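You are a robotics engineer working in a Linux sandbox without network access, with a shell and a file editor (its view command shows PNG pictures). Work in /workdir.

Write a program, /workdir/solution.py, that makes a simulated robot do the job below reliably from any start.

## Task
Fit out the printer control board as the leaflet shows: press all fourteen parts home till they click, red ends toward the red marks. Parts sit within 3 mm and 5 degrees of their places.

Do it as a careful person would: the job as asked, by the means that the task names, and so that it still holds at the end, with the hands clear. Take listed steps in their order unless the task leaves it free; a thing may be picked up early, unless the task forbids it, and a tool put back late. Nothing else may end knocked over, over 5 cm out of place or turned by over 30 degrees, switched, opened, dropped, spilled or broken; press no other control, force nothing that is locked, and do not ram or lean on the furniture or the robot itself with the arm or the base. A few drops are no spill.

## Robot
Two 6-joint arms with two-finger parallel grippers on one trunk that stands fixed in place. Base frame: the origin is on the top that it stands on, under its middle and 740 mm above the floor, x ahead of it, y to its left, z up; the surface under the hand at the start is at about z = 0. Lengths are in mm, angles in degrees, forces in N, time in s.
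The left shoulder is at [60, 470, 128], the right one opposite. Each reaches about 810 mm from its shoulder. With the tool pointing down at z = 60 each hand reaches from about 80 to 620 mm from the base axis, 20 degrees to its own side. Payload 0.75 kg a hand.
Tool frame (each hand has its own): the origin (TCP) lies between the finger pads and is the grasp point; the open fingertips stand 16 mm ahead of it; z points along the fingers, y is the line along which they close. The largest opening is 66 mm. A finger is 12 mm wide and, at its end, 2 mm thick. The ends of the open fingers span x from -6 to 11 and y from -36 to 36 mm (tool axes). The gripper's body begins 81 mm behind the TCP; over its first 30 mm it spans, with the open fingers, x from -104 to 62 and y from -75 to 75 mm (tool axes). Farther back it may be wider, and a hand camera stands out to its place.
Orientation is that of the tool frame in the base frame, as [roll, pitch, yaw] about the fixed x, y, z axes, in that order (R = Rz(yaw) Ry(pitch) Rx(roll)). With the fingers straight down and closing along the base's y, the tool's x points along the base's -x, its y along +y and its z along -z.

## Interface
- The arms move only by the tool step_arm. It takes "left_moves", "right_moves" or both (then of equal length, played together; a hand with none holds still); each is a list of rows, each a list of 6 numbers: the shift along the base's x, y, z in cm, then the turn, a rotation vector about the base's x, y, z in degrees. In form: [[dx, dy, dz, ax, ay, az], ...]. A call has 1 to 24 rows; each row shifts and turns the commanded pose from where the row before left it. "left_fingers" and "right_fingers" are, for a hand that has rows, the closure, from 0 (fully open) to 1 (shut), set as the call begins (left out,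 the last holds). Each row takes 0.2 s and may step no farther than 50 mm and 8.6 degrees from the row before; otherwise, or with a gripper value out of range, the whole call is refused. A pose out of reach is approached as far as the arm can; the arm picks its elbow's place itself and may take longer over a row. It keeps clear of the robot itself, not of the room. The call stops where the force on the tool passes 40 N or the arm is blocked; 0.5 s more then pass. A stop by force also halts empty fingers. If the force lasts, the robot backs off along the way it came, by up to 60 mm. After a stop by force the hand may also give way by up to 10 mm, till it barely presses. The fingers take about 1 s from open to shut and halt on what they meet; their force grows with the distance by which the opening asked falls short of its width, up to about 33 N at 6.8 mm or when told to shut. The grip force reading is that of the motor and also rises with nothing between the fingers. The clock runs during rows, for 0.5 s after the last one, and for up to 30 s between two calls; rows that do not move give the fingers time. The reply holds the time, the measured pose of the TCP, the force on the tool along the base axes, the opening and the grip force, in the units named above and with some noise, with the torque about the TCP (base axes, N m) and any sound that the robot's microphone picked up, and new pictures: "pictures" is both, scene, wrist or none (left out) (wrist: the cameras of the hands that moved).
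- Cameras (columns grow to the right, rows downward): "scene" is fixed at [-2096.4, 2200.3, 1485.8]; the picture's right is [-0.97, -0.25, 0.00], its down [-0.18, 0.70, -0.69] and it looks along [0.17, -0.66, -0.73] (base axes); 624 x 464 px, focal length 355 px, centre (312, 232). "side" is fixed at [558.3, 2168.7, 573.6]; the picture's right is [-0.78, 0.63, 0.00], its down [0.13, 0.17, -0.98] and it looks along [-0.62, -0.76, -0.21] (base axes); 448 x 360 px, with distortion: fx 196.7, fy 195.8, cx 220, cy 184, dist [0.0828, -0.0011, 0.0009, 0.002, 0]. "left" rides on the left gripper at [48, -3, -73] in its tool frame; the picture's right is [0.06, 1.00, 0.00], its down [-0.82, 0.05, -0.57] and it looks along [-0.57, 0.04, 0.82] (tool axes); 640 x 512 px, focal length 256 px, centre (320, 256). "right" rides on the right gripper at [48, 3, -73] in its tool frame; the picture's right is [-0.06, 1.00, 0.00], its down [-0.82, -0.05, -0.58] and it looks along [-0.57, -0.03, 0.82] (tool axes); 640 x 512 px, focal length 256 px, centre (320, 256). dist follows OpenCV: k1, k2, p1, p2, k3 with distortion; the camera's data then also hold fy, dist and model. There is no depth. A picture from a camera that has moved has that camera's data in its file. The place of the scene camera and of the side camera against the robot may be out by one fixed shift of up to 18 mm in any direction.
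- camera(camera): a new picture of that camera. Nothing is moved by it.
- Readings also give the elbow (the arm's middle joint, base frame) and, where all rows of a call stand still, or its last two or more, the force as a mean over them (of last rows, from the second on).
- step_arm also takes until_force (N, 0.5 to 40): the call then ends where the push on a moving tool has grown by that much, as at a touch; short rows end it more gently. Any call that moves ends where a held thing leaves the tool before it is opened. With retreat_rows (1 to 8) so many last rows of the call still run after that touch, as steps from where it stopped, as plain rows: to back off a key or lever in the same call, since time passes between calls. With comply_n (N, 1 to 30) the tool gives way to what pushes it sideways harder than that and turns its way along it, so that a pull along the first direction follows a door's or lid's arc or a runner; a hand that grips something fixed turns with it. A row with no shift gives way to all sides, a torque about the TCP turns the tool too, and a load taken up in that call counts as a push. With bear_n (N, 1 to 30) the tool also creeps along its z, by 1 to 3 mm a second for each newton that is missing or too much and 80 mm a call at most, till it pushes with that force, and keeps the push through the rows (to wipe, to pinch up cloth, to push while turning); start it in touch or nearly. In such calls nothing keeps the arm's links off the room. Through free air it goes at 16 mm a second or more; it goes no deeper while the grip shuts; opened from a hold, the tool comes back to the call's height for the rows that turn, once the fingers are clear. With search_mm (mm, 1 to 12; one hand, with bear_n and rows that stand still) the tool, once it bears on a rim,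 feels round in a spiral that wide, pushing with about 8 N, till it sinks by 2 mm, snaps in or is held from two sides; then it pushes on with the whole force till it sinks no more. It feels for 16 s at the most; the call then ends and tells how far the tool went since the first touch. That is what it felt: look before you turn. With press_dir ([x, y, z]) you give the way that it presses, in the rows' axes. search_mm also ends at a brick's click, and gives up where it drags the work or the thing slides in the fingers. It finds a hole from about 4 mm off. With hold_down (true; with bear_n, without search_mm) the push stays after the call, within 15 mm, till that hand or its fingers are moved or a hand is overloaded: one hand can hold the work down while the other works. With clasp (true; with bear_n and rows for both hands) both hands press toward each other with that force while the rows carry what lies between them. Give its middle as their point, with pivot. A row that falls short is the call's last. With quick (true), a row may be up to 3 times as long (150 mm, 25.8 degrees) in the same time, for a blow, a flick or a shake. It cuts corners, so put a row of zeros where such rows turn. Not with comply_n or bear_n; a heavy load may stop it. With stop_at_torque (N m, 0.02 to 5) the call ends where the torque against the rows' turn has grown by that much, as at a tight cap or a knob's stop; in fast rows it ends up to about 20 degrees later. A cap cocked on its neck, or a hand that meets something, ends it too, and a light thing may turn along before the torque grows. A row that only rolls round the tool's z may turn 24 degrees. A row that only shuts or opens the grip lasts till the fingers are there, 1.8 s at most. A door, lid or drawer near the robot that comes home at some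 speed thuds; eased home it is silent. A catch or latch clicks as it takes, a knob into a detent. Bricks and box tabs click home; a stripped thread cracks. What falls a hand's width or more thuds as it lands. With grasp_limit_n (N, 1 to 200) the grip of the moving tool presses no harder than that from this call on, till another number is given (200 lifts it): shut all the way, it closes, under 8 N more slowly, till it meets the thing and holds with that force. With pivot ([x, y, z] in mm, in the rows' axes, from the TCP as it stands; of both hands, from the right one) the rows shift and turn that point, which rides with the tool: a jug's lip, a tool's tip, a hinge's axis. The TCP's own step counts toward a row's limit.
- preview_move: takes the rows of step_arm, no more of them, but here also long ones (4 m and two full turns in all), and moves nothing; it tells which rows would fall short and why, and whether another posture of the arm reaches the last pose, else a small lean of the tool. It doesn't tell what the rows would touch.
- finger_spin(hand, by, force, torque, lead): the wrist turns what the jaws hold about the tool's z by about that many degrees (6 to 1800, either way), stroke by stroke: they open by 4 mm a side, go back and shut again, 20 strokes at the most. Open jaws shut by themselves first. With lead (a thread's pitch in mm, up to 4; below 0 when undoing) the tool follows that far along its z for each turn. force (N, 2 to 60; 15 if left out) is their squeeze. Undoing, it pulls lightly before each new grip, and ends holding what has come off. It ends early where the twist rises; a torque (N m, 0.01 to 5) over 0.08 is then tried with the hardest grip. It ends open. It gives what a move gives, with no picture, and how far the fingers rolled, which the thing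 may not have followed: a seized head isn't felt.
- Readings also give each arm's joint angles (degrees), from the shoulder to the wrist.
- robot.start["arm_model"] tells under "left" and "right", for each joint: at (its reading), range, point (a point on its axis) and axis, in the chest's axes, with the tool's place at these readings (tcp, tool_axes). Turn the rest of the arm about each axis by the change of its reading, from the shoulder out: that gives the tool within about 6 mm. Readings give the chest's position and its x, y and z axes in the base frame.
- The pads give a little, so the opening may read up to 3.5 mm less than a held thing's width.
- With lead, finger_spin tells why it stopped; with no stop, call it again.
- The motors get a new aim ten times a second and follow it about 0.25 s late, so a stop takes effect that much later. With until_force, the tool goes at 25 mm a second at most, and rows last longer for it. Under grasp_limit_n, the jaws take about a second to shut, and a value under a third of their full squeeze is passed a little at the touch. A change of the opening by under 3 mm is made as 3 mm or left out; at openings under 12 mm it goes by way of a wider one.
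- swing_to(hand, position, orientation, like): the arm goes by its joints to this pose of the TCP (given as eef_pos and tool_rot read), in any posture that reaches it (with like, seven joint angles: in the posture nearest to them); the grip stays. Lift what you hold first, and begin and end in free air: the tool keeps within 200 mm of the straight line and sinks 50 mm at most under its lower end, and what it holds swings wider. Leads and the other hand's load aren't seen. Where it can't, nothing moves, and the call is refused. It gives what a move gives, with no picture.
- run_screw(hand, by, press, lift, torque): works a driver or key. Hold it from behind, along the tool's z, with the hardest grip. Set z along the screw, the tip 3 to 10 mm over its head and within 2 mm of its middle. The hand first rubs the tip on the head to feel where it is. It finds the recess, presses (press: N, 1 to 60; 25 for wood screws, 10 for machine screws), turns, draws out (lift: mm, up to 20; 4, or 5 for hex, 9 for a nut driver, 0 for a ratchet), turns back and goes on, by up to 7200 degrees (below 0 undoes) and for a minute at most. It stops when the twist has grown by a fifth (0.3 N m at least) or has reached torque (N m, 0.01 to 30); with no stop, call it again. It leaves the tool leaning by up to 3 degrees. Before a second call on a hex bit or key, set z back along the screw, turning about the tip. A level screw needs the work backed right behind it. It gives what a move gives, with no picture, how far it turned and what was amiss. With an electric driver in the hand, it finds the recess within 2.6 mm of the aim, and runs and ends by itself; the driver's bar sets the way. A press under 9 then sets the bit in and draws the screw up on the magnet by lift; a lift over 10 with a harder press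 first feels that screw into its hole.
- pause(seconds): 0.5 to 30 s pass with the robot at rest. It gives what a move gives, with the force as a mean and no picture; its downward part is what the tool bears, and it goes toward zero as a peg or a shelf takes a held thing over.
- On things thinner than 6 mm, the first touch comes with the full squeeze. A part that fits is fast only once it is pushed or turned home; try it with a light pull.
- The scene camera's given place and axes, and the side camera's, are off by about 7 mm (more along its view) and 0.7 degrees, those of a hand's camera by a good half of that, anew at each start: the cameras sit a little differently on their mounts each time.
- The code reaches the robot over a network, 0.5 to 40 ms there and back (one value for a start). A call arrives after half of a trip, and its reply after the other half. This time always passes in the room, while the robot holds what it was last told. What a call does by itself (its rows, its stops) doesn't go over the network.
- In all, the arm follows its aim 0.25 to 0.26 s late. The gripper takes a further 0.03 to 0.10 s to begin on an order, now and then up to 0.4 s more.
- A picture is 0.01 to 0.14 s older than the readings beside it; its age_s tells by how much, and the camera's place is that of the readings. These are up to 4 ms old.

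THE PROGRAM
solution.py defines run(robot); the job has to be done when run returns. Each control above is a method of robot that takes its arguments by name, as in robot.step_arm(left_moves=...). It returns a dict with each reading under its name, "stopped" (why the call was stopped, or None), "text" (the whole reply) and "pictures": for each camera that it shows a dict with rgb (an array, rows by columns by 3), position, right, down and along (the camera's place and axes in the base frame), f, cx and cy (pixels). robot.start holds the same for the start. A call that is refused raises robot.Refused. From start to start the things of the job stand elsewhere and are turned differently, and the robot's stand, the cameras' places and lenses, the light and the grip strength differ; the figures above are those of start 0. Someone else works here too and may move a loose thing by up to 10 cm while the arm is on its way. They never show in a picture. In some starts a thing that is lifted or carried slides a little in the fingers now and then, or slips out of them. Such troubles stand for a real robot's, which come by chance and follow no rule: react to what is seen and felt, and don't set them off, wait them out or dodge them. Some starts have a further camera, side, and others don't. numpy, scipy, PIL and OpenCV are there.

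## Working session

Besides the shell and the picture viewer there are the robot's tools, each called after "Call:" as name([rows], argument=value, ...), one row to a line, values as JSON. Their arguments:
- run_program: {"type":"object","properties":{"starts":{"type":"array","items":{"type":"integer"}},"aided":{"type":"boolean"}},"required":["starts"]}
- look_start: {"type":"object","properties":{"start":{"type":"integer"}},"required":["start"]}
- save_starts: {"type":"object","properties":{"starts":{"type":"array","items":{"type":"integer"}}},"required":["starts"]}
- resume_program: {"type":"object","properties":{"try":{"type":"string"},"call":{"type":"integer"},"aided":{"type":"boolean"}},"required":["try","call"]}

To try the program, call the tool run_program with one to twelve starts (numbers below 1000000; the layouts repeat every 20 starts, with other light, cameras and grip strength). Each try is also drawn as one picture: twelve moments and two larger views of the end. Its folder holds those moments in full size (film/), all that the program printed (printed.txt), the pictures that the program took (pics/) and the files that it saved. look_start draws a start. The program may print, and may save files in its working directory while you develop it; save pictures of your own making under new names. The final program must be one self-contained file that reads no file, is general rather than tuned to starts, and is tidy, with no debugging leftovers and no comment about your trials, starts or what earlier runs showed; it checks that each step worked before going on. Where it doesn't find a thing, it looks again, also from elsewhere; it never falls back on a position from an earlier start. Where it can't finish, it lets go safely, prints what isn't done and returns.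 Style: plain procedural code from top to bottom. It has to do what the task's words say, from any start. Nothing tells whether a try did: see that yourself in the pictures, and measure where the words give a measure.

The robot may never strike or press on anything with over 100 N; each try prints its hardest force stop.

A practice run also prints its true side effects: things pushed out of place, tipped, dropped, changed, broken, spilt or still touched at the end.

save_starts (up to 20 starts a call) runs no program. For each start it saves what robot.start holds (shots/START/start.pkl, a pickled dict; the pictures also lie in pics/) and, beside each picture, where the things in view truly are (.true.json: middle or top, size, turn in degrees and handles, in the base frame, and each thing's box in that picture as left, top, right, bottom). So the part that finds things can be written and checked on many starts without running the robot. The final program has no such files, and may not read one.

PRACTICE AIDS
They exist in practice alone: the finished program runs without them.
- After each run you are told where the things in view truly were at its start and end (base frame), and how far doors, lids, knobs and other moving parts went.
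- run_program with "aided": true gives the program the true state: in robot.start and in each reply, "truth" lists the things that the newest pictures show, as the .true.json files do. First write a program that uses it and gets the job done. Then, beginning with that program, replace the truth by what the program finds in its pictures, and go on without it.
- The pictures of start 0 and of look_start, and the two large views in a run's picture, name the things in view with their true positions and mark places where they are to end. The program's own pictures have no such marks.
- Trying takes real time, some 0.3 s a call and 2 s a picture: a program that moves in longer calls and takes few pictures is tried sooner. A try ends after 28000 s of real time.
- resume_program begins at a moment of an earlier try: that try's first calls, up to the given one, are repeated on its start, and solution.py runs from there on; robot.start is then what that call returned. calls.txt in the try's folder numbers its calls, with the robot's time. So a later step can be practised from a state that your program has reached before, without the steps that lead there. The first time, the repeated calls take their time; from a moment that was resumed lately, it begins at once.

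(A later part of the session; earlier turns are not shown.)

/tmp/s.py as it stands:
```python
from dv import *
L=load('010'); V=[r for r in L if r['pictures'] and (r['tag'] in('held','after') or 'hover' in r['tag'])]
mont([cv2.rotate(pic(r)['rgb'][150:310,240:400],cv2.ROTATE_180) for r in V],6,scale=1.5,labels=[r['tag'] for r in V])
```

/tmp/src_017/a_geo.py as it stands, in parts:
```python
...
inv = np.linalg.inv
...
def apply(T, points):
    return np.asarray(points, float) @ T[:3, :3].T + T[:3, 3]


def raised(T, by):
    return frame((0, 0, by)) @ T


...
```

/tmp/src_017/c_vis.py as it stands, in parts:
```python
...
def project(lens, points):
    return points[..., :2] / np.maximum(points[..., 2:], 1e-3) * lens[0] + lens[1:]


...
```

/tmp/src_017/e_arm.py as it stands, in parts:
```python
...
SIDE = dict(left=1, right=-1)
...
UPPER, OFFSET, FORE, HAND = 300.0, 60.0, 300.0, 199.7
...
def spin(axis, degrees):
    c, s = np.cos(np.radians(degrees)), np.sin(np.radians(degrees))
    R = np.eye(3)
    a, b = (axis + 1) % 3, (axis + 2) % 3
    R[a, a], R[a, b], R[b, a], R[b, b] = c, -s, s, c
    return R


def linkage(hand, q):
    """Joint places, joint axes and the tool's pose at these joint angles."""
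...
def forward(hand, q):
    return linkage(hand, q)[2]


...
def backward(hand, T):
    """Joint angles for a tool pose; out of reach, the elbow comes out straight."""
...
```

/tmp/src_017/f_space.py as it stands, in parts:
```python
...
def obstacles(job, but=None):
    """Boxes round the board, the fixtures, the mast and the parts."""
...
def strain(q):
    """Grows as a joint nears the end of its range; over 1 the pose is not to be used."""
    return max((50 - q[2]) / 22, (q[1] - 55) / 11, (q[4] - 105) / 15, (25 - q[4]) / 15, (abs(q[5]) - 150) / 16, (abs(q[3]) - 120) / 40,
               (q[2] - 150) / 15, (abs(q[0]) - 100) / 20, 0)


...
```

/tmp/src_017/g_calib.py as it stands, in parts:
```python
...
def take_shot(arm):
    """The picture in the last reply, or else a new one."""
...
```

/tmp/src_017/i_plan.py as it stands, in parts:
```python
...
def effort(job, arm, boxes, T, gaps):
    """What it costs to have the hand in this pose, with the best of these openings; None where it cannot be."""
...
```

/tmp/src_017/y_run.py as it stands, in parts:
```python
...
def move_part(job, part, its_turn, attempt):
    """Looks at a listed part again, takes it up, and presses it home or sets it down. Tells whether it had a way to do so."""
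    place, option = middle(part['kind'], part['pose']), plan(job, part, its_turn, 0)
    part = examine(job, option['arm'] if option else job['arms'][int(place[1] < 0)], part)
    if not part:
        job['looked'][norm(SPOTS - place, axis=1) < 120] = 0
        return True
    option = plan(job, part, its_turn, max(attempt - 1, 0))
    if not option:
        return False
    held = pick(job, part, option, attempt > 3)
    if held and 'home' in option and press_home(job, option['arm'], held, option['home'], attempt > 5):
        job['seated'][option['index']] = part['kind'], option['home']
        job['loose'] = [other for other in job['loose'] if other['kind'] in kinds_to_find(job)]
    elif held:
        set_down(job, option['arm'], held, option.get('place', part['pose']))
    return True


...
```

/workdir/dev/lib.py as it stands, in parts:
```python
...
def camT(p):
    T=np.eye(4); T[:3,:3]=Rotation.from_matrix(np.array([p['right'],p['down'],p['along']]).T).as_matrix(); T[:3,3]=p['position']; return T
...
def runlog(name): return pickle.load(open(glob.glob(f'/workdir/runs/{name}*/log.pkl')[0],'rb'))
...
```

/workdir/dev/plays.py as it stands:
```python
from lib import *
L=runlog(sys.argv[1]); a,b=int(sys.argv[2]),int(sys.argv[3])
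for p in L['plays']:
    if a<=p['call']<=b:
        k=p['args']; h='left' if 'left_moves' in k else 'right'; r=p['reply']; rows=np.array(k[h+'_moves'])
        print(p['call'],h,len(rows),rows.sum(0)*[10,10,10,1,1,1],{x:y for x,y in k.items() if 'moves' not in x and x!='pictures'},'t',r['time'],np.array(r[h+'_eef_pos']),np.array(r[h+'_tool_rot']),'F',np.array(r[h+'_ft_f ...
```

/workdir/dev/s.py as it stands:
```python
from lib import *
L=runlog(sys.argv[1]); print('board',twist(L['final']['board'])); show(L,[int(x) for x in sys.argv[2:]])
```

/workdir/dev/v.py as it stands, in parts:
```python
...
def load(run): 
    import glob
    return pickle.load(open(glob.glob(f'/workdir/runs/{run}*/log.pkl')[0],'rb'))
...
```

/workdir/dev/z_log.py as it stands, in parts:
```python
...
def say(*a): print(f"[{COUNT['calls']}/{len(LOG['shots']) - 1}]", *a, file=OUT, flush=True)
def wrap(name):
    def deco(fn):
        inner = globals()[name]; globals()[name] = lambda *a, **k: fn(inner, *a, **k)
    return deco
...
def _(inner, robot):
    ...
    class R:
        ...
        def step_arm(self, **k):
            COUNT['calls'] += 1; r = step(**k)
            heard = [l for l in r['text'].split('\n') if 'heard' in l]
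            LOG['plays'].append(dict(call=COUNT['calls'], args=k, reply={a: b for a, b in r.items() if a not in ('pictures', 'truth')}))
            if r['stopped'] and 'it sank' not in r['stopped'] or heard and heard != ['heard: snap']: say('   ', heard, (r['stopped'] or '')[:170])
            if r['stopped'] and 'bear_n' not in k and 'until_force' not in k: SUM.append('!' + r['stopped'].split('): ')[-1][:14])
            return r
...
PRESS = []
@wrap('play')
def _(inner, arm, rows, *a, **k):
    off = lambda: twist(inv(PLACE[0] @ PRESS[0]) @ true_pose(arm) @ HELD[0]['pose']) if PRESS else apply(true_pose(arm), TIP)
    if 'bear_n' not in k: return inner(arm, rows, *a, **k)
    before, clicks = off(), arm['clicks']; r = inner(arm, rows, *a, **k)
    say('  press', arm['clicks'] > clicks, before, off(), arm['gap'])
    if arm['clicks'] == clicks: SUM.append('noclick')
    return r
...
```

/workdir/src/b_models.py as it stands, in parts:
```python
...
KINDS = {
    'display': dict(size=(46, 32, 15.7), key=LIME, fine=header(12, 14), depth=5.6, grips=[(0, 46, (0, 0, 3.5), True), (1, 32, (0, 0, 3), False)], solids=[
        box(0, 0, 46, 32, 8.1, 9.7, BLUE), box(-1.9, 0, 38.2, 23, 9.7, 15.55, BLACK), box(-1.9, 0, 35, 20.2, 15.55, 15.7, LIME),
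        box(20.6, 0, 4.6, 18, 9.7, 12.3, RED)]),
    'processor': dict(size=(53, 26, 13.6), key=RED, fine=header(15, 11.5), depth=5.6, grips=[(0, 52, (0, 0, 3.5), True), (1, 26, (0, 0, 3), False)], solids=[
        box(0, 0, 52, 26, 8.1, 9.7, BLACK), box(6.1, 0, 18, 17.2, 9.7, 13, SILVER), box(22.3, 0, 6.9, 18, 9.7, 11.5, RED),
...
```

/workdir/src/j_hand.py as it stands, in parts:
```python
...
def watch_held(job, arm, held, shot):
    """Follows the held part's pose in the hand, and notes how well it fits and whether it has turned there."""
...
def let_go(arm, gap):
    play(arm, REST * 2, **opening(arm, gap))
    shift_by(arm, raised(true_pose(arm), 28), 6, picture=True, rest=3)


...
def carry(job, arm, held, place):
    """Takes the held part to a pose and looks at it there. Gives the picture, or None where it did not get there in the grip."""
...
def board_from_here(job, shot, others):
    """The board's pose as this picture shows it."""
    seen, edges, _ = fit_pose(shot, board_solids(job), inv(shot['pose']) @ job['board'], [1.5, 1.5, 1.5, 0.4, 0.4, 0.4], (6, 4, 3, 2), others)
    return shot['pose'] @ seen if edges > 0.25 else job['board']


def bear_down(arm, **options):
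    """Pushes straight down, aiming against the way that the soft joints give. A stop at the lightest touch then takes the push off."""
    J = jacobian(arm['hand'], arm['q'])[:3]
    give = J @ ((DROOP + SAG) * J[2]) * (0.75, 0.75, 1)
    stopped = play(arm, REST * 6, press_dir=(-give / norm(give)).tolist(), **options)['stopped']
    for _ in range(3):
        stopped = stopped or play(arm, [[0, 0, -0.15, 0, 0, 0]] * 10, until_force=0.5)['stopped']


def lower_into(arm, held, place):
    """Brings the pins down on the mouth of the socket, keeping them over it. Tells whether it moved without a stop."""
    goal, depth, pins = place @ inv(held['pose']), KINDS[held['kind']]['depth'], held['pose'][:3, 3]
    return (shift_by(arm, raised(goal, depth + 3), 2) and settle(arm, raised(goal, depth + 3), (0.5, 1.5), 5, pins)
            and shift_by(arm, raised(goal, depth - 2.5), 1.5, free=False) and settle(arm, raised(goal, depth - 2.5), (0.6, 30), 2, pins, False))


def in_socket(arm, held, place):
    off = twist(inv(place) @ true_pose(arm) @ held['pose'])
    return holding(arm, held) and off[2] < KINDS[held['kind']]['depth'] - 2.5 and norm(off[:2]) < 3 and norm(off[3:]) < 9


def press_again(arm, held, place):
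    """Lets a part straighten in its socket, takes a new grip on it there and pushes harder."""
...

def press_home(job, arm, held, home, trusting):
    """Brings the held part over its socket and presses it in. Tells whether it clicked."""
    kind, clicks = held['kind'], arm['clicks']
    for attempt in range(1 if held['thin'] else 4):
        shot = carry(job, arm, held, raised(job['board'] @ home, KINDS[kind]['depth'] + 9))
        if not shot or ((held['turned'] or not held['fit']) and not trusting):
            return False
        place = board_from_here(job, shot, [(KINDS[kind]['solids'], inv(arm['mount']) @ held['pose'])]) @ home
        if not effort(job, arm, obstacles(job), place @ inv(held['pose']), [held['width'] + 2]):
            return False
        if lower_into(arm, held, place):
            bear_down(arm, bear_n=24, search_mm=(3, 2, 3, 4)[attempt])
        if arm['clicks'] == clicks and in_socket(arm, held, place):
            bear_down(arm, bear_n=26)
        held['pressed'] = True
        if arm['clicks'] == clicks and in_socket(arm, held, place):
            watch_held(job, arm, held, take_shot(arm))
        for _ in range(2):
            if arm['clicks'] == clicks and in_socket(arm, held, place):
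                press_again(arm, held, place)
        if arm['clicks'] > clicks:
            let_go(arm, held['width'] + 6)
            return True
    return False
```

```bash
cd /workdir; ./py dev/plays.py 018_start47 44 47 v; grep -h "NOPICK" -B3 runs/018_start5[025]/trace.txt | cut -c1-150; ./py - <<'E'
import sys; sys.path.insert(0,'dev')
from lib import *
L=runlog('018_start47')
m=[m for m in L['moves'] if not m['ok']][0]
print(m['q0'],m['q'],m['path'][-1]); 
for q in (m['q0'],m['q'],m['path'][-1]): print(linkage('right',q)[0][[2,3]],forward('right',q)[:3,3])
print(L['final']['arms'][1]['zero'])
E
./py dev/s.py 018_start47 76 77 78 82 83 84; cp /tmp/a.png /tmp/b.png;  ./py dev/s.py 018_start53 83 84 85 72 73 79
```

```text
44 left 24 [-106.53  352.55   71.8    -2.39    1.07   79.84] {} t 248.3 [250.7 368.  256.8] [179.3  -0.1 170. ] F [ 7.  -4.8  5.7] gap 65.9 
45 left 5 [-33.05  30.06 -21.34  -0.02   0.26  10.39] {} t 249.8 [216.9 399.2 236.6] [ 179.1   -0.2 -179.4] F [ 7.2 -1.5  5. ] gap 65.9 
46 right 21 [-129.54    6.29  -66.27   -0.96   -0.01    0.25] {'right_fingers': 0.0} t 253.0 [ 121.6 -382.3  198.3] [-178.6   -0.8 -179.2] F [ 1.8  0.9 -2.3] gap 65.9 stopped in row 14 (right hand): the arm was blocked (upper arm on something outside); the commanded pose is now the measured one
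47 right 24 [234.61  80.72  -1.6   -8.59 -10.1  138.24] {'right_fingers': 0.0} t 261.9 [ 351.7 -304.9  193.9] [-174.9   -6.2  -41.1] F [-7.2 -2.9 -4.3] gap 65.9 
[143/53] ==== 5 driver
[145/55] examine left driver [462.1 172.4  11.2] t10.4 -> driver [461.4 172.9  11.9] t10.9
[145/55] pick left w 10.1 gap 25.1 tilt 8 cost 0.3 home tip [-1.   0.  14.7]
[146/56]  NOPICK [15.8, 66.0, 66.0, 25.4]
--
[185/65] ==== 7 relay
[187/67] examine left relay [251.4 -67.   15. ] t10.5 -> relay [252.1 -68.3  16.2] t12.5
[187/67] pick left w 22 gap 37 tilt 8 cost 0.2 home tip [ 0.  0. 16.]
[189/68]  NOPICK [65.7, 65.7, 36.9, 36.9]
--
[124/48] ==== 3 driver
[126/50] examine left driver [378.2 155.   10.9] t10.6 -> driver [378.1 157.5  11.4] t8.8
[126/50] pick left w 10.1 gap 25.1 tilt 16 cost 0.7 home tip [-1.   0.  15.3]
[128/51]  NOPICK [65.6, 65.6, 25.6, 25.6]
[ 24.29 -35.65 119.64  -0.52  96.87  22.13] [ 55.22 -48.76 133.59  -0.17  96.77  54.39] [ 71.49 -55.55 140.29  -0.49  97.09  69.29]
[[ -54.94 -521.88  406.74]
 [ 216.99 -399.14  438.17]] [ 215.  -402.   238.5]
[[ -46.11 -622.79  370.89]
 [ 124.32 -377.38  397.92]] [ 121.6 -382.3  198.3]
[[  -7.77 -672.42  347.17]
 [  87.07 -389.14  374.68]] [  86.66 -395.7   175.08]
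[ 0.02 -0.39  0.06  0.51 -1.24  2.17]
board [347.88  97.65  19.38  -0.05  -0.1   -0.  ]
76 yellow fuse mine [226.1   0.9   5.5] tilt 90 true-mine [-2.1  0.1  0.5] tilt 89 yaw 174.0
77 yellow fuse mine [308.1 175.7  46.8] tilt 0 true-mine [-4.1  1.3  0.2] tilt 1 yaw 100.0
78 yellow fuse mine [225.3   2.   26.6] tilt 90 true-mine [-2.3  0.   0.4] tilt 89 yaw 174.0
82 yellow fuse mine [225.3   0.8   5.4] tilt 90 true-mine [-2.3  0.2 -0.4] tilt 90 yaw 171.0
83 yellow fuse mine [306.4 177.2  47.4] tilt 0 true-mine [-2.4  0.8 -0.4] tilt 2 yaw 91.0
84 yellow fuse mine [225.9   2.7  20.2] tilt 70 true-mine [-1.9  2.3  0.8] tilt 73 yaw 173.0
board [ 342.73 -153.54   19.45    0.01   -0.24   -0.13]
83 yellow fuse mine [ 478.2 -139.6    4.4] tilt 91 true-mine [2.8 0.6 1.6] tilt 90 yaw -154.0
84 yellow fuse mine [305.1 -73.   44.5] tilt 0 true-mine [-0.1  2.  -2.5] tilt 2 yaw 94.0
85 yellow fuse mine [ 481.3 -137.9   25. ] tilt 92 true-mine [2.7 0.9 1. ] tilt 91 yaw -153.0
72 relay mine [ 299.8 -112.3   51.2] tilt 0 true-mine [1.2 1.3 0.8] tilt 1 yaw 90.0
73 relay mine [ 302.2 -108.5   51.4] tilt 8 true-mine [ 0.8  0.5 -0.4] tilt 6 yaw 90.0
79 relay mine [ 298.5 -110.7   51.1] tilt 0 true-mine [1.5 0.7 0.9] tilt 0 yaw 90.0
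```

View /tmp/b.png

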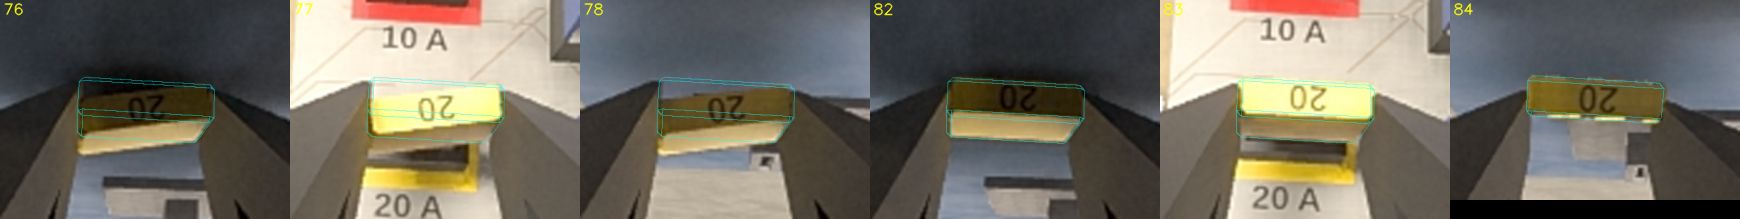

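View /tmp/a.png

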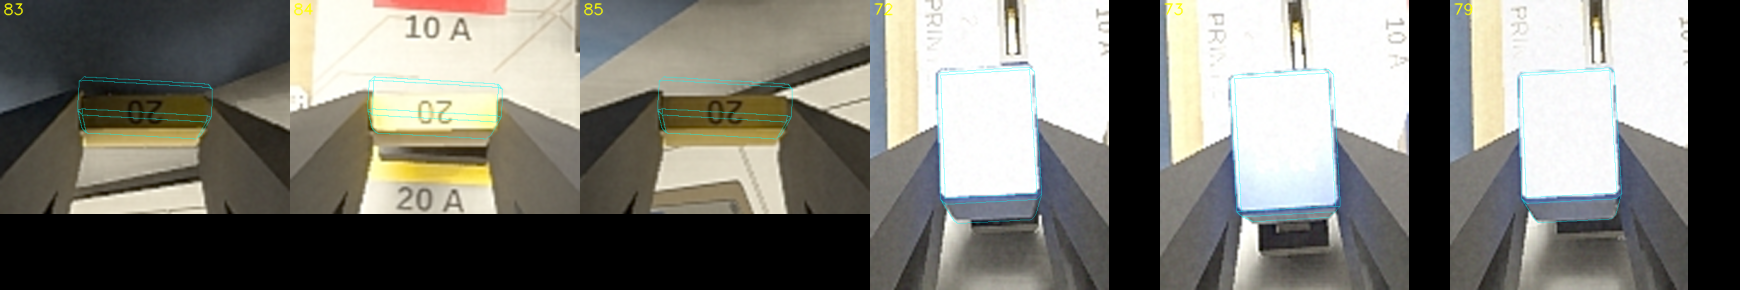

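```bash
cd /workdir; ls shots/7 shots/7/pics runs/018_start47/film | head -40; grep -l "blocked" runs/*/trace.txt runs/*/calls.txt 2>/dev/null; ./py - <<'E'
import sys; sys.path.insert(0,'dev')
from lib import *
import os
for d in sorted(glob.glob('/workdir/runs/01[78]_start*')):
    L=pickle.load(open(d+'/log.pkl','rb')); out=[]
    for h in ('left','right'):
        Q=np.vstack([m['path'] for m in L['moves'] if m['hand']==h]); Q=Q[np.argsort(Q[:,1])[:300]]
        E=np.array([linkage(h,q)[0][2] for q in Q]); out.append(f"{h} q1 {Q[:,1].min():.0f} x {E[:,0].min():.0f} y {abs(E[:,1]).max():.0f}")
    print(os.path.basename(d),*out)
E
```

```text
runs/018_start47/film:
00_0s.png
01_48s.png
02_80s.png
03_131s.png
04_202s.png
05_302s.png
06_387s.png
07_543s.png
08_753s.png
09_988s.png
10_1098s.png
11_1260s.png

shots/7:
pics
start.pkl

shots/7/pics:
000_left.json
000_left.png
000_left.true.json
000_right.json
000_right.png
000_right.true.json
000_scene.json
000_scene.png
000_scene.true.json
000_side.json
000_side.png
000_side.true.json
runs/018_start47/trace.txt
017_start32 left q1 -44 x -54 y 599 right q1 -45 x -59 y 604
017_start33 left q1 -43 x -55 y 600 right q1 -36 x -58 y 548
017_start34 left q1 -36 x -57 y 534 right q1 -36 x -57 y 548
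017_start35 left q1 -36 x -55 y 537 right q1 -36 x -59 y 566
017_start36 left q1 -45 x -61 y 597 right q1 -37 x -61 y 568
017_start37 left q1 -36 x -57 y 522 right q1 -37 x -60 y 534
017_start38 left q1 -36 x -58 y 532 right q1 -46 x -61 y 601
017_start39 left q1 -40 x -60 y 613 right q1 -36 x -60 y 541
017_start40 left q1 -46 x -62 y 599 right q1 -37 x -60 y 553
017_start41 left q1 -36 x -56 y 522 right q1 -36 x -58 y 529
017_start42 left q1 -37 x -60 y 523 right q1 -57 x -70 y 672
017_start43 left q1 -36 x -56 y 551 right q1 -56 x -65 y 676
018_start44 left q1 -36 x -56 y 535 right q1 -36 x -58 y 545
018_start45 left q1 -37 x -64 y 535 right q1 -45 x -59 y 604
018_start46 left q1 -40 x -54 y 615 right q1 -36 x -57 y 531
018_start47 left q1 -36 x -57 y 523 right q1 -56 x -61 y 672
018_start48 left q1 -45 x -56 y 616 right q1 -36 x -58 y 552
018_start49 left q1 -40 x -57 y 616 right q1 -36 x -57 y 541
018_start50 left q1 -36 x -59 y 534 right q1 -37 x -62 y 554
018_start51 left q1 -45 x -56 y 602 right q1 -36 x -57 y 549
018_start52 left q1 -37 x -56 y 596 right q1 -39 x -59 y 554
018_start53 left q1 -35 x -54 y 566 right q1 -36 x -56 y 547
018_start54 left q1 -36 x -56 y 568 right q1 -36 x -59 y 531
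018_start55 left q1 -45 x -54 y 602 right q1 -37 x -60 y 573
```

Call:
look_start(start=47)

```text
time: 0.0
left_eef_pos: [280.0, 217.5, 293.4]
left_tool_rot: [179.6, -0.2, 179.9]
left_ft_force: [0.1, -0.1, 0.3]
left_moment: [0.0, 0.0, -0.01]
left_finger_gap: 65.9
left_finger_force: 0.1
left_joint angles: [49.0, -3.1, 0.0, 81.2, -0.1, 102.4, 48.9]
left_elbow: [88.0, 438.0, 431.1]
right_eef_pos: [289.8, 3.1, 224.2]
right_tool_rot: [-179.4, -0.3, -179.9]
right_ft_force: [-0.2, 0.2, 0.4]
right_moment: [0.0, -0.02, 0.01]
right_finger_gap: 65.9
right_finger_force: 0.0
right_joint angles: [64.1, 47.2, 0.0, 15.8, 0.0, 117.7, 64.0]
right_elbow: [174.1, -235.0, 288.1]
chest position: [0.1, -0.0, 128.0]
chest axes: [[1.0, 0.0004, 0.0], [-0.0004, 1.0, 0.0], [0.0, 0.0, 1.0]]
pictures: runs/019_start47/pics/000_scene.png, runs/019_start47/pics/000_right.png, runs/019_start47/pics/000_left.png, runs/019_start47/pics/000_side.png
```

```bash
cd /workdir; ./py - <<'E'
import sys; sys.path.insert(0,'dev')
from lib import *
ims=[]
for k in (7,2,3,0):
    im=cv2.imread(f'shots/{k}/pics/000_scene.png'); c=json.load(open(f'shots/{k}/pics/000_scene.json'))
    c=c.get('camera',c); 
    if k==7: print(c)
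    T=camT(c); lens=np.array([c['f'],c['cx'],c['cy']])
    uv=project(lens,apply(inv(T),np.array([[-46,-623,371.],[60,-470,128],[60,470,128]])))
    u,v=uv[0].astype(int); u=np.clip(u,80,im.shape[1]-80); v=np.clip(v,60,im.shape[0]-60)
    crop=cv2.resize(im[v-60:v+60,u-80:u+80],None,fx=3,fy=3,interpolation=cv2.INTER_CUBIC)
    for p in uv: cv2.circle(crop,tuple(((p-(u-80,v-60))*3).astype(int)),4,(0,0,255),1)
    ims.append(crop)
cv2.imwrite('/tmp/b.png',np.hstack(ims))
E
```

```text
{'position': [-986.5, 2815.8, 1033.5], 'right': [-0.9675, 0.253, 0.0], 'down': [0.0902, 0.3449, -0.9343], 'along': [-0.2364, -0.9039, -0.3565], 'f': 270.0, 'cx': 312.0, 'cy': 232.0, 'age_s': 0.11}
```

View /tmp/b.png

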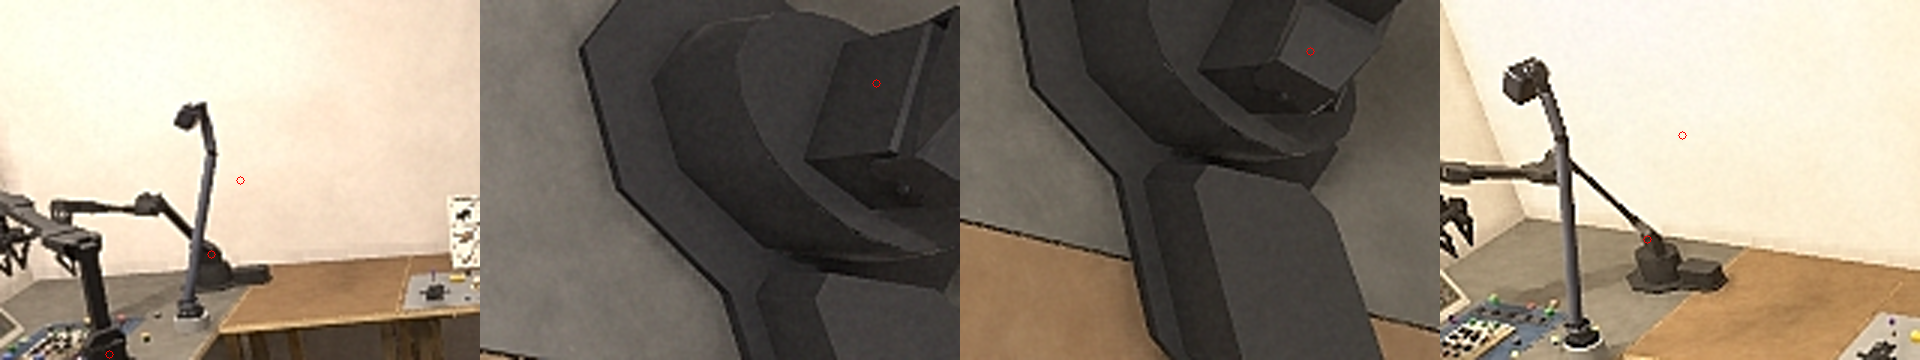

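View /workdir/runs/019_start47/pics/000_side.png

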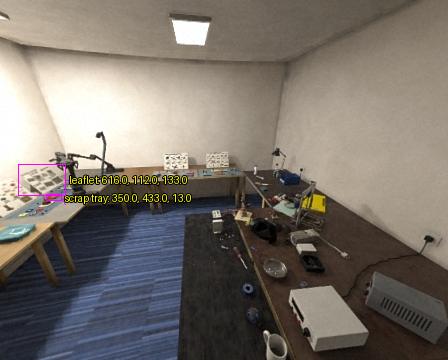

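```bash
cd /workdir; ./py - <<'E'
import sys; sys.path.insert(0,'dev')
from lib import *
import os
out={}
for d in sorted(glob.glob('/workdir/runs/01[678]_start*')):
    if os.path.exists(d+'/log.pkl'):
        L=pickle.load(open(d+'/log.pkl','rb')); Q=np.vstack([m['path'] for m in L['moves'] if m['hand']=='right']); Q=Q[np.argsort(Q[:,1])[:300]]
        out[int(d.split('start')[1])%20]=(L['final']['board'][:2,3].round(),round(min(linkage('right',q)[0][2][1] for q in Q)-L['final']['board'][1,3]))
print({k:(v[0].tolist(),v[1]) for k,v in sorted(out.items())})
E
grep -n "strain(" src/*.py
```

```text
{0: ([341.0, 45.0], -598), 1: ([350.0, 47.0], -576), 2: ([340.0, 51.0], -723), 3: ([342.0, 47.0], -723), 4: ([347.0, 50.0], -596), 5: ([342.0, -52.0], -552), 6: ([293.0, -1.0], -530), 7: ([348.0, 98.0], -770), 8: ([346.0, 3.0], -555), 9: ([353.0, 47.0], -588), 10: ([344.0, 46.0], -600), 11: ([342.0, 48.0], -597), 12: ([341.0, 47.0], -601), 13: ([343.0, -154.0], -393), 14: ([346.0, -52.0], -479), 15: ([348.0, -54.0], -519), 16: ([337.0, -50.0], -518), 17: ([339.0, -3.0], -531), 18: ([292.0, -4.0], -597), 19: ([346.0, -151.0], -390)}
src/f_space.py:96:def strain(q):
src/g_calib.py:124:    return (strain(backward(arm['hand'], T) - arm['zero']) < 0.8 and apply(T, finger_points(66))[:, 2].min() > floor_of(job) + height
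src/i_plan.py:41:    stretch = max(strain(q), strain(readings_for(arm, raised(T, 30))))
```

```bash
cd /workdir; python3 - <<'E'
def sub(f,a,b):
    s=open(f).read(); assert s.count(a)==1,(f,a,s.count(a)); open(f,'w').write(s.replace(a,b))
sub('src/f_space.py','''def strain(q):
    """Grows as a joint nears the end of its range; over 1 the pose is not to be used."""
    return max(''','''def strain(job, arm, q):
    """Grows as a joint nears the end of its range, or the elbow the wall on the right; over 1 the pose is not to be used."""
    elbow = 470 * SIDE[arm['hand']] + np.sin(np.radians(q[0])) * (spin(1, q[1]) @ (OFFSET, 0, UPPER))[0]
    return max(''')
sub('src/f_space.py',"(abs(q[0]) - 100) / 20, 0)","(abs(q[0]) - 100) / 20, (job['board'][1, 3] - 630 - elbow) / 40, 0)")
sub('src/g_calib.py',"strain(backward(","strain(job, arm, backward(")
sub('src/i_plan.py',"max(strain(q), strain(readings_for","max(strain(job, arm, q), strain(job, arm, readings_for")
s=open('src/j_hand.py').read()
a=s.index("def press_home"); 
s=s[:a]+'''def press_home(job, arm, held, home, tries):
    """Brings the held part over its socket and presses it in. Tells whether it clicked."""
    kind, clicks = held['kind'], arm['clicks']
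    for attempt in range(tries, tries + (1 if held['thin'] else 4)):
        shot = carry(job, arm, held, raised(job['board'] @ home, KINDS[kind]['depth'] + 9))
        if not shot or ((held['turned'] or not held['fit']) and tries < 6):
            return False
        place = board_from_here(job, shot, [(KINDS[kind]['solids'], inv(arm['mount']) @ held['pose'])]) @ home
        if not effort(job, arm, obstacles(job), place @ inv(held['pose']), [held['width'] + 2]):
            return False
        held['pressed'] = True
        if lower_into(arm, held, place):
            bear_down(arm, bear_n=24, **({}, {}, dict(search_mm=2), dict(search_mm=3))[attempt % 4])
        if arm['clicks'] == clicks and in_socket(arm, held, place):
            watch_held(job, arm, held, take_shot(arm))
        for _ in range(2):
            if arm['clicks'] == clicks and in_socket(arm, held, place):
                press_again(arm, held, place)
        if arm['clicks'] > clicks:
            let_go(arm, held['width'] + 6)
            return True
    return False
'''
s=s.replace("(0.75, 0.75, 1)","(0.25, 0.25, 1)")
open('src/j_hand.py','w').write(s)
sub('src/y_run.py',"option['home'], attempt > 5)","option['home'], attempt)")
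E
python3 - <<'E'
s=open('/workdir/dev/z_log.py').read()
s=s.replace("if r['stopped'] and 'it sank' not in r['stopped'] or","if r['stopped'] and 'it sank' not in r['stopped'] and 'as much as was asked' not in r['stopped'] or")
s=s.replace("""    if 'bear_n' not in k: return inner(arm, rows, *a, **k)
    before, clicks = off(), arm['clicks']; r = inner(arm, rows, *a, **k)
    say('  press', arm['clicks'] > clicks, before, off(), arm['gap'])
""","""    before, clicks = off(), arm['clicks']; r = inner(arm, **k)
    say('  press', arm['clicks'] > clicks, k.get('search_mm', 0), before, off(), arm['gap'], arm['force'])
""").replace("""@wrap('play')
def _(inner, arm, rows, *a, **k):""","""@wrap('bear_down')
def _(inner, arm, **k):""")
open('/workdir/dev/z_log.py','w').write(s)
E
./mk dev/z_log.py; ./py dev/plays.py 017_start42 107 114 v
```

```text
1727 solution.py
107 left 6 [0. 0. 0. 0. 0. 0.] {'press_dir': [0, 0, -1], 'bear_n': 24, 'search_mm': 3} t 421.1 [371.4 119.8  55.3] [175.7   0.5   3. ] F [ 8.7 -7.4 11.7] gap 8.9 
108 left 10 [  0.   0. -15.   0.   0.   0.] {'until_force': 0.5} t 422.0 [371.5 119.9  55.5] [175.7   0.4   3. ] F [-0.8  0.8  2.2] gap 8.9 stopped in row 2 (left hand): the force on the tool changed by as much as was asked; the commanded pose now lies on the row's line, as far along as the tool got
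109 left 2 [0. 0. 0. 0. 0. 0.] {'left_fingers': 0.7712121212121212} t 423.1 [371.2 120.1  55.6] [175.8   0.5   3. ] F [-4.3  4.2 -1.7] gap 14.8 
110 left 2 [-0.71 -0.89  0.08 -0.25  0.15 -0.58] {} t 424.1 [370.6 118.9  55.7] [175.6   0.7   2.5] F [ 0.7 -0.4  0.4] gap 14.8 
111 left 2 [0. 0. 0. 0. 0. 0.] {'left_fingers': 1.0} t 425.1 [371.  119.3  55.7] [175.7   0.6   2.5] F [0.  0.7 0. ] gap 8.9 
112 left 6 [0. 0. 0. 0. 0. 0.] {'press_dir': [0, 0, -1], 'bear_n': 28} t 426.9 [370.9 119.8  53.6] [174.7  -0.3   2.5] F [-6.2  7.8 32.7] gap 8.9 
113 left 10 [  0.   0. -15.   0.   0.   0.] {'until_force': 0.5} t 427.6 [370.9 120.1  54. ] [174.9  -0.2   2.4] F [-7.9  6.2  0.5] gap 8.9 stopped in row 1 (left hand): the force on the tool changed by as much as was asked; the commanded pose now lies on the row's line, as far along as the tool got
114 left 2 [0. 0. 0. 0. 0. 0.] {'left_fingers': 0.7560606060606061} t 428.7 [369.9 120.4  56. ] [175.3   0.3   2.3] F [-7.6  8.4 -0.7] gap 15.9 
```

```bash
cd /workdir; sed -i 's/stopped = play(arm, REST \* 6, press_dir/stopped = play(arm, REST * 9, press_dir/' src/j_hand.py; ./mk dev/z_log.py
```

```text
1727 solution.py
```

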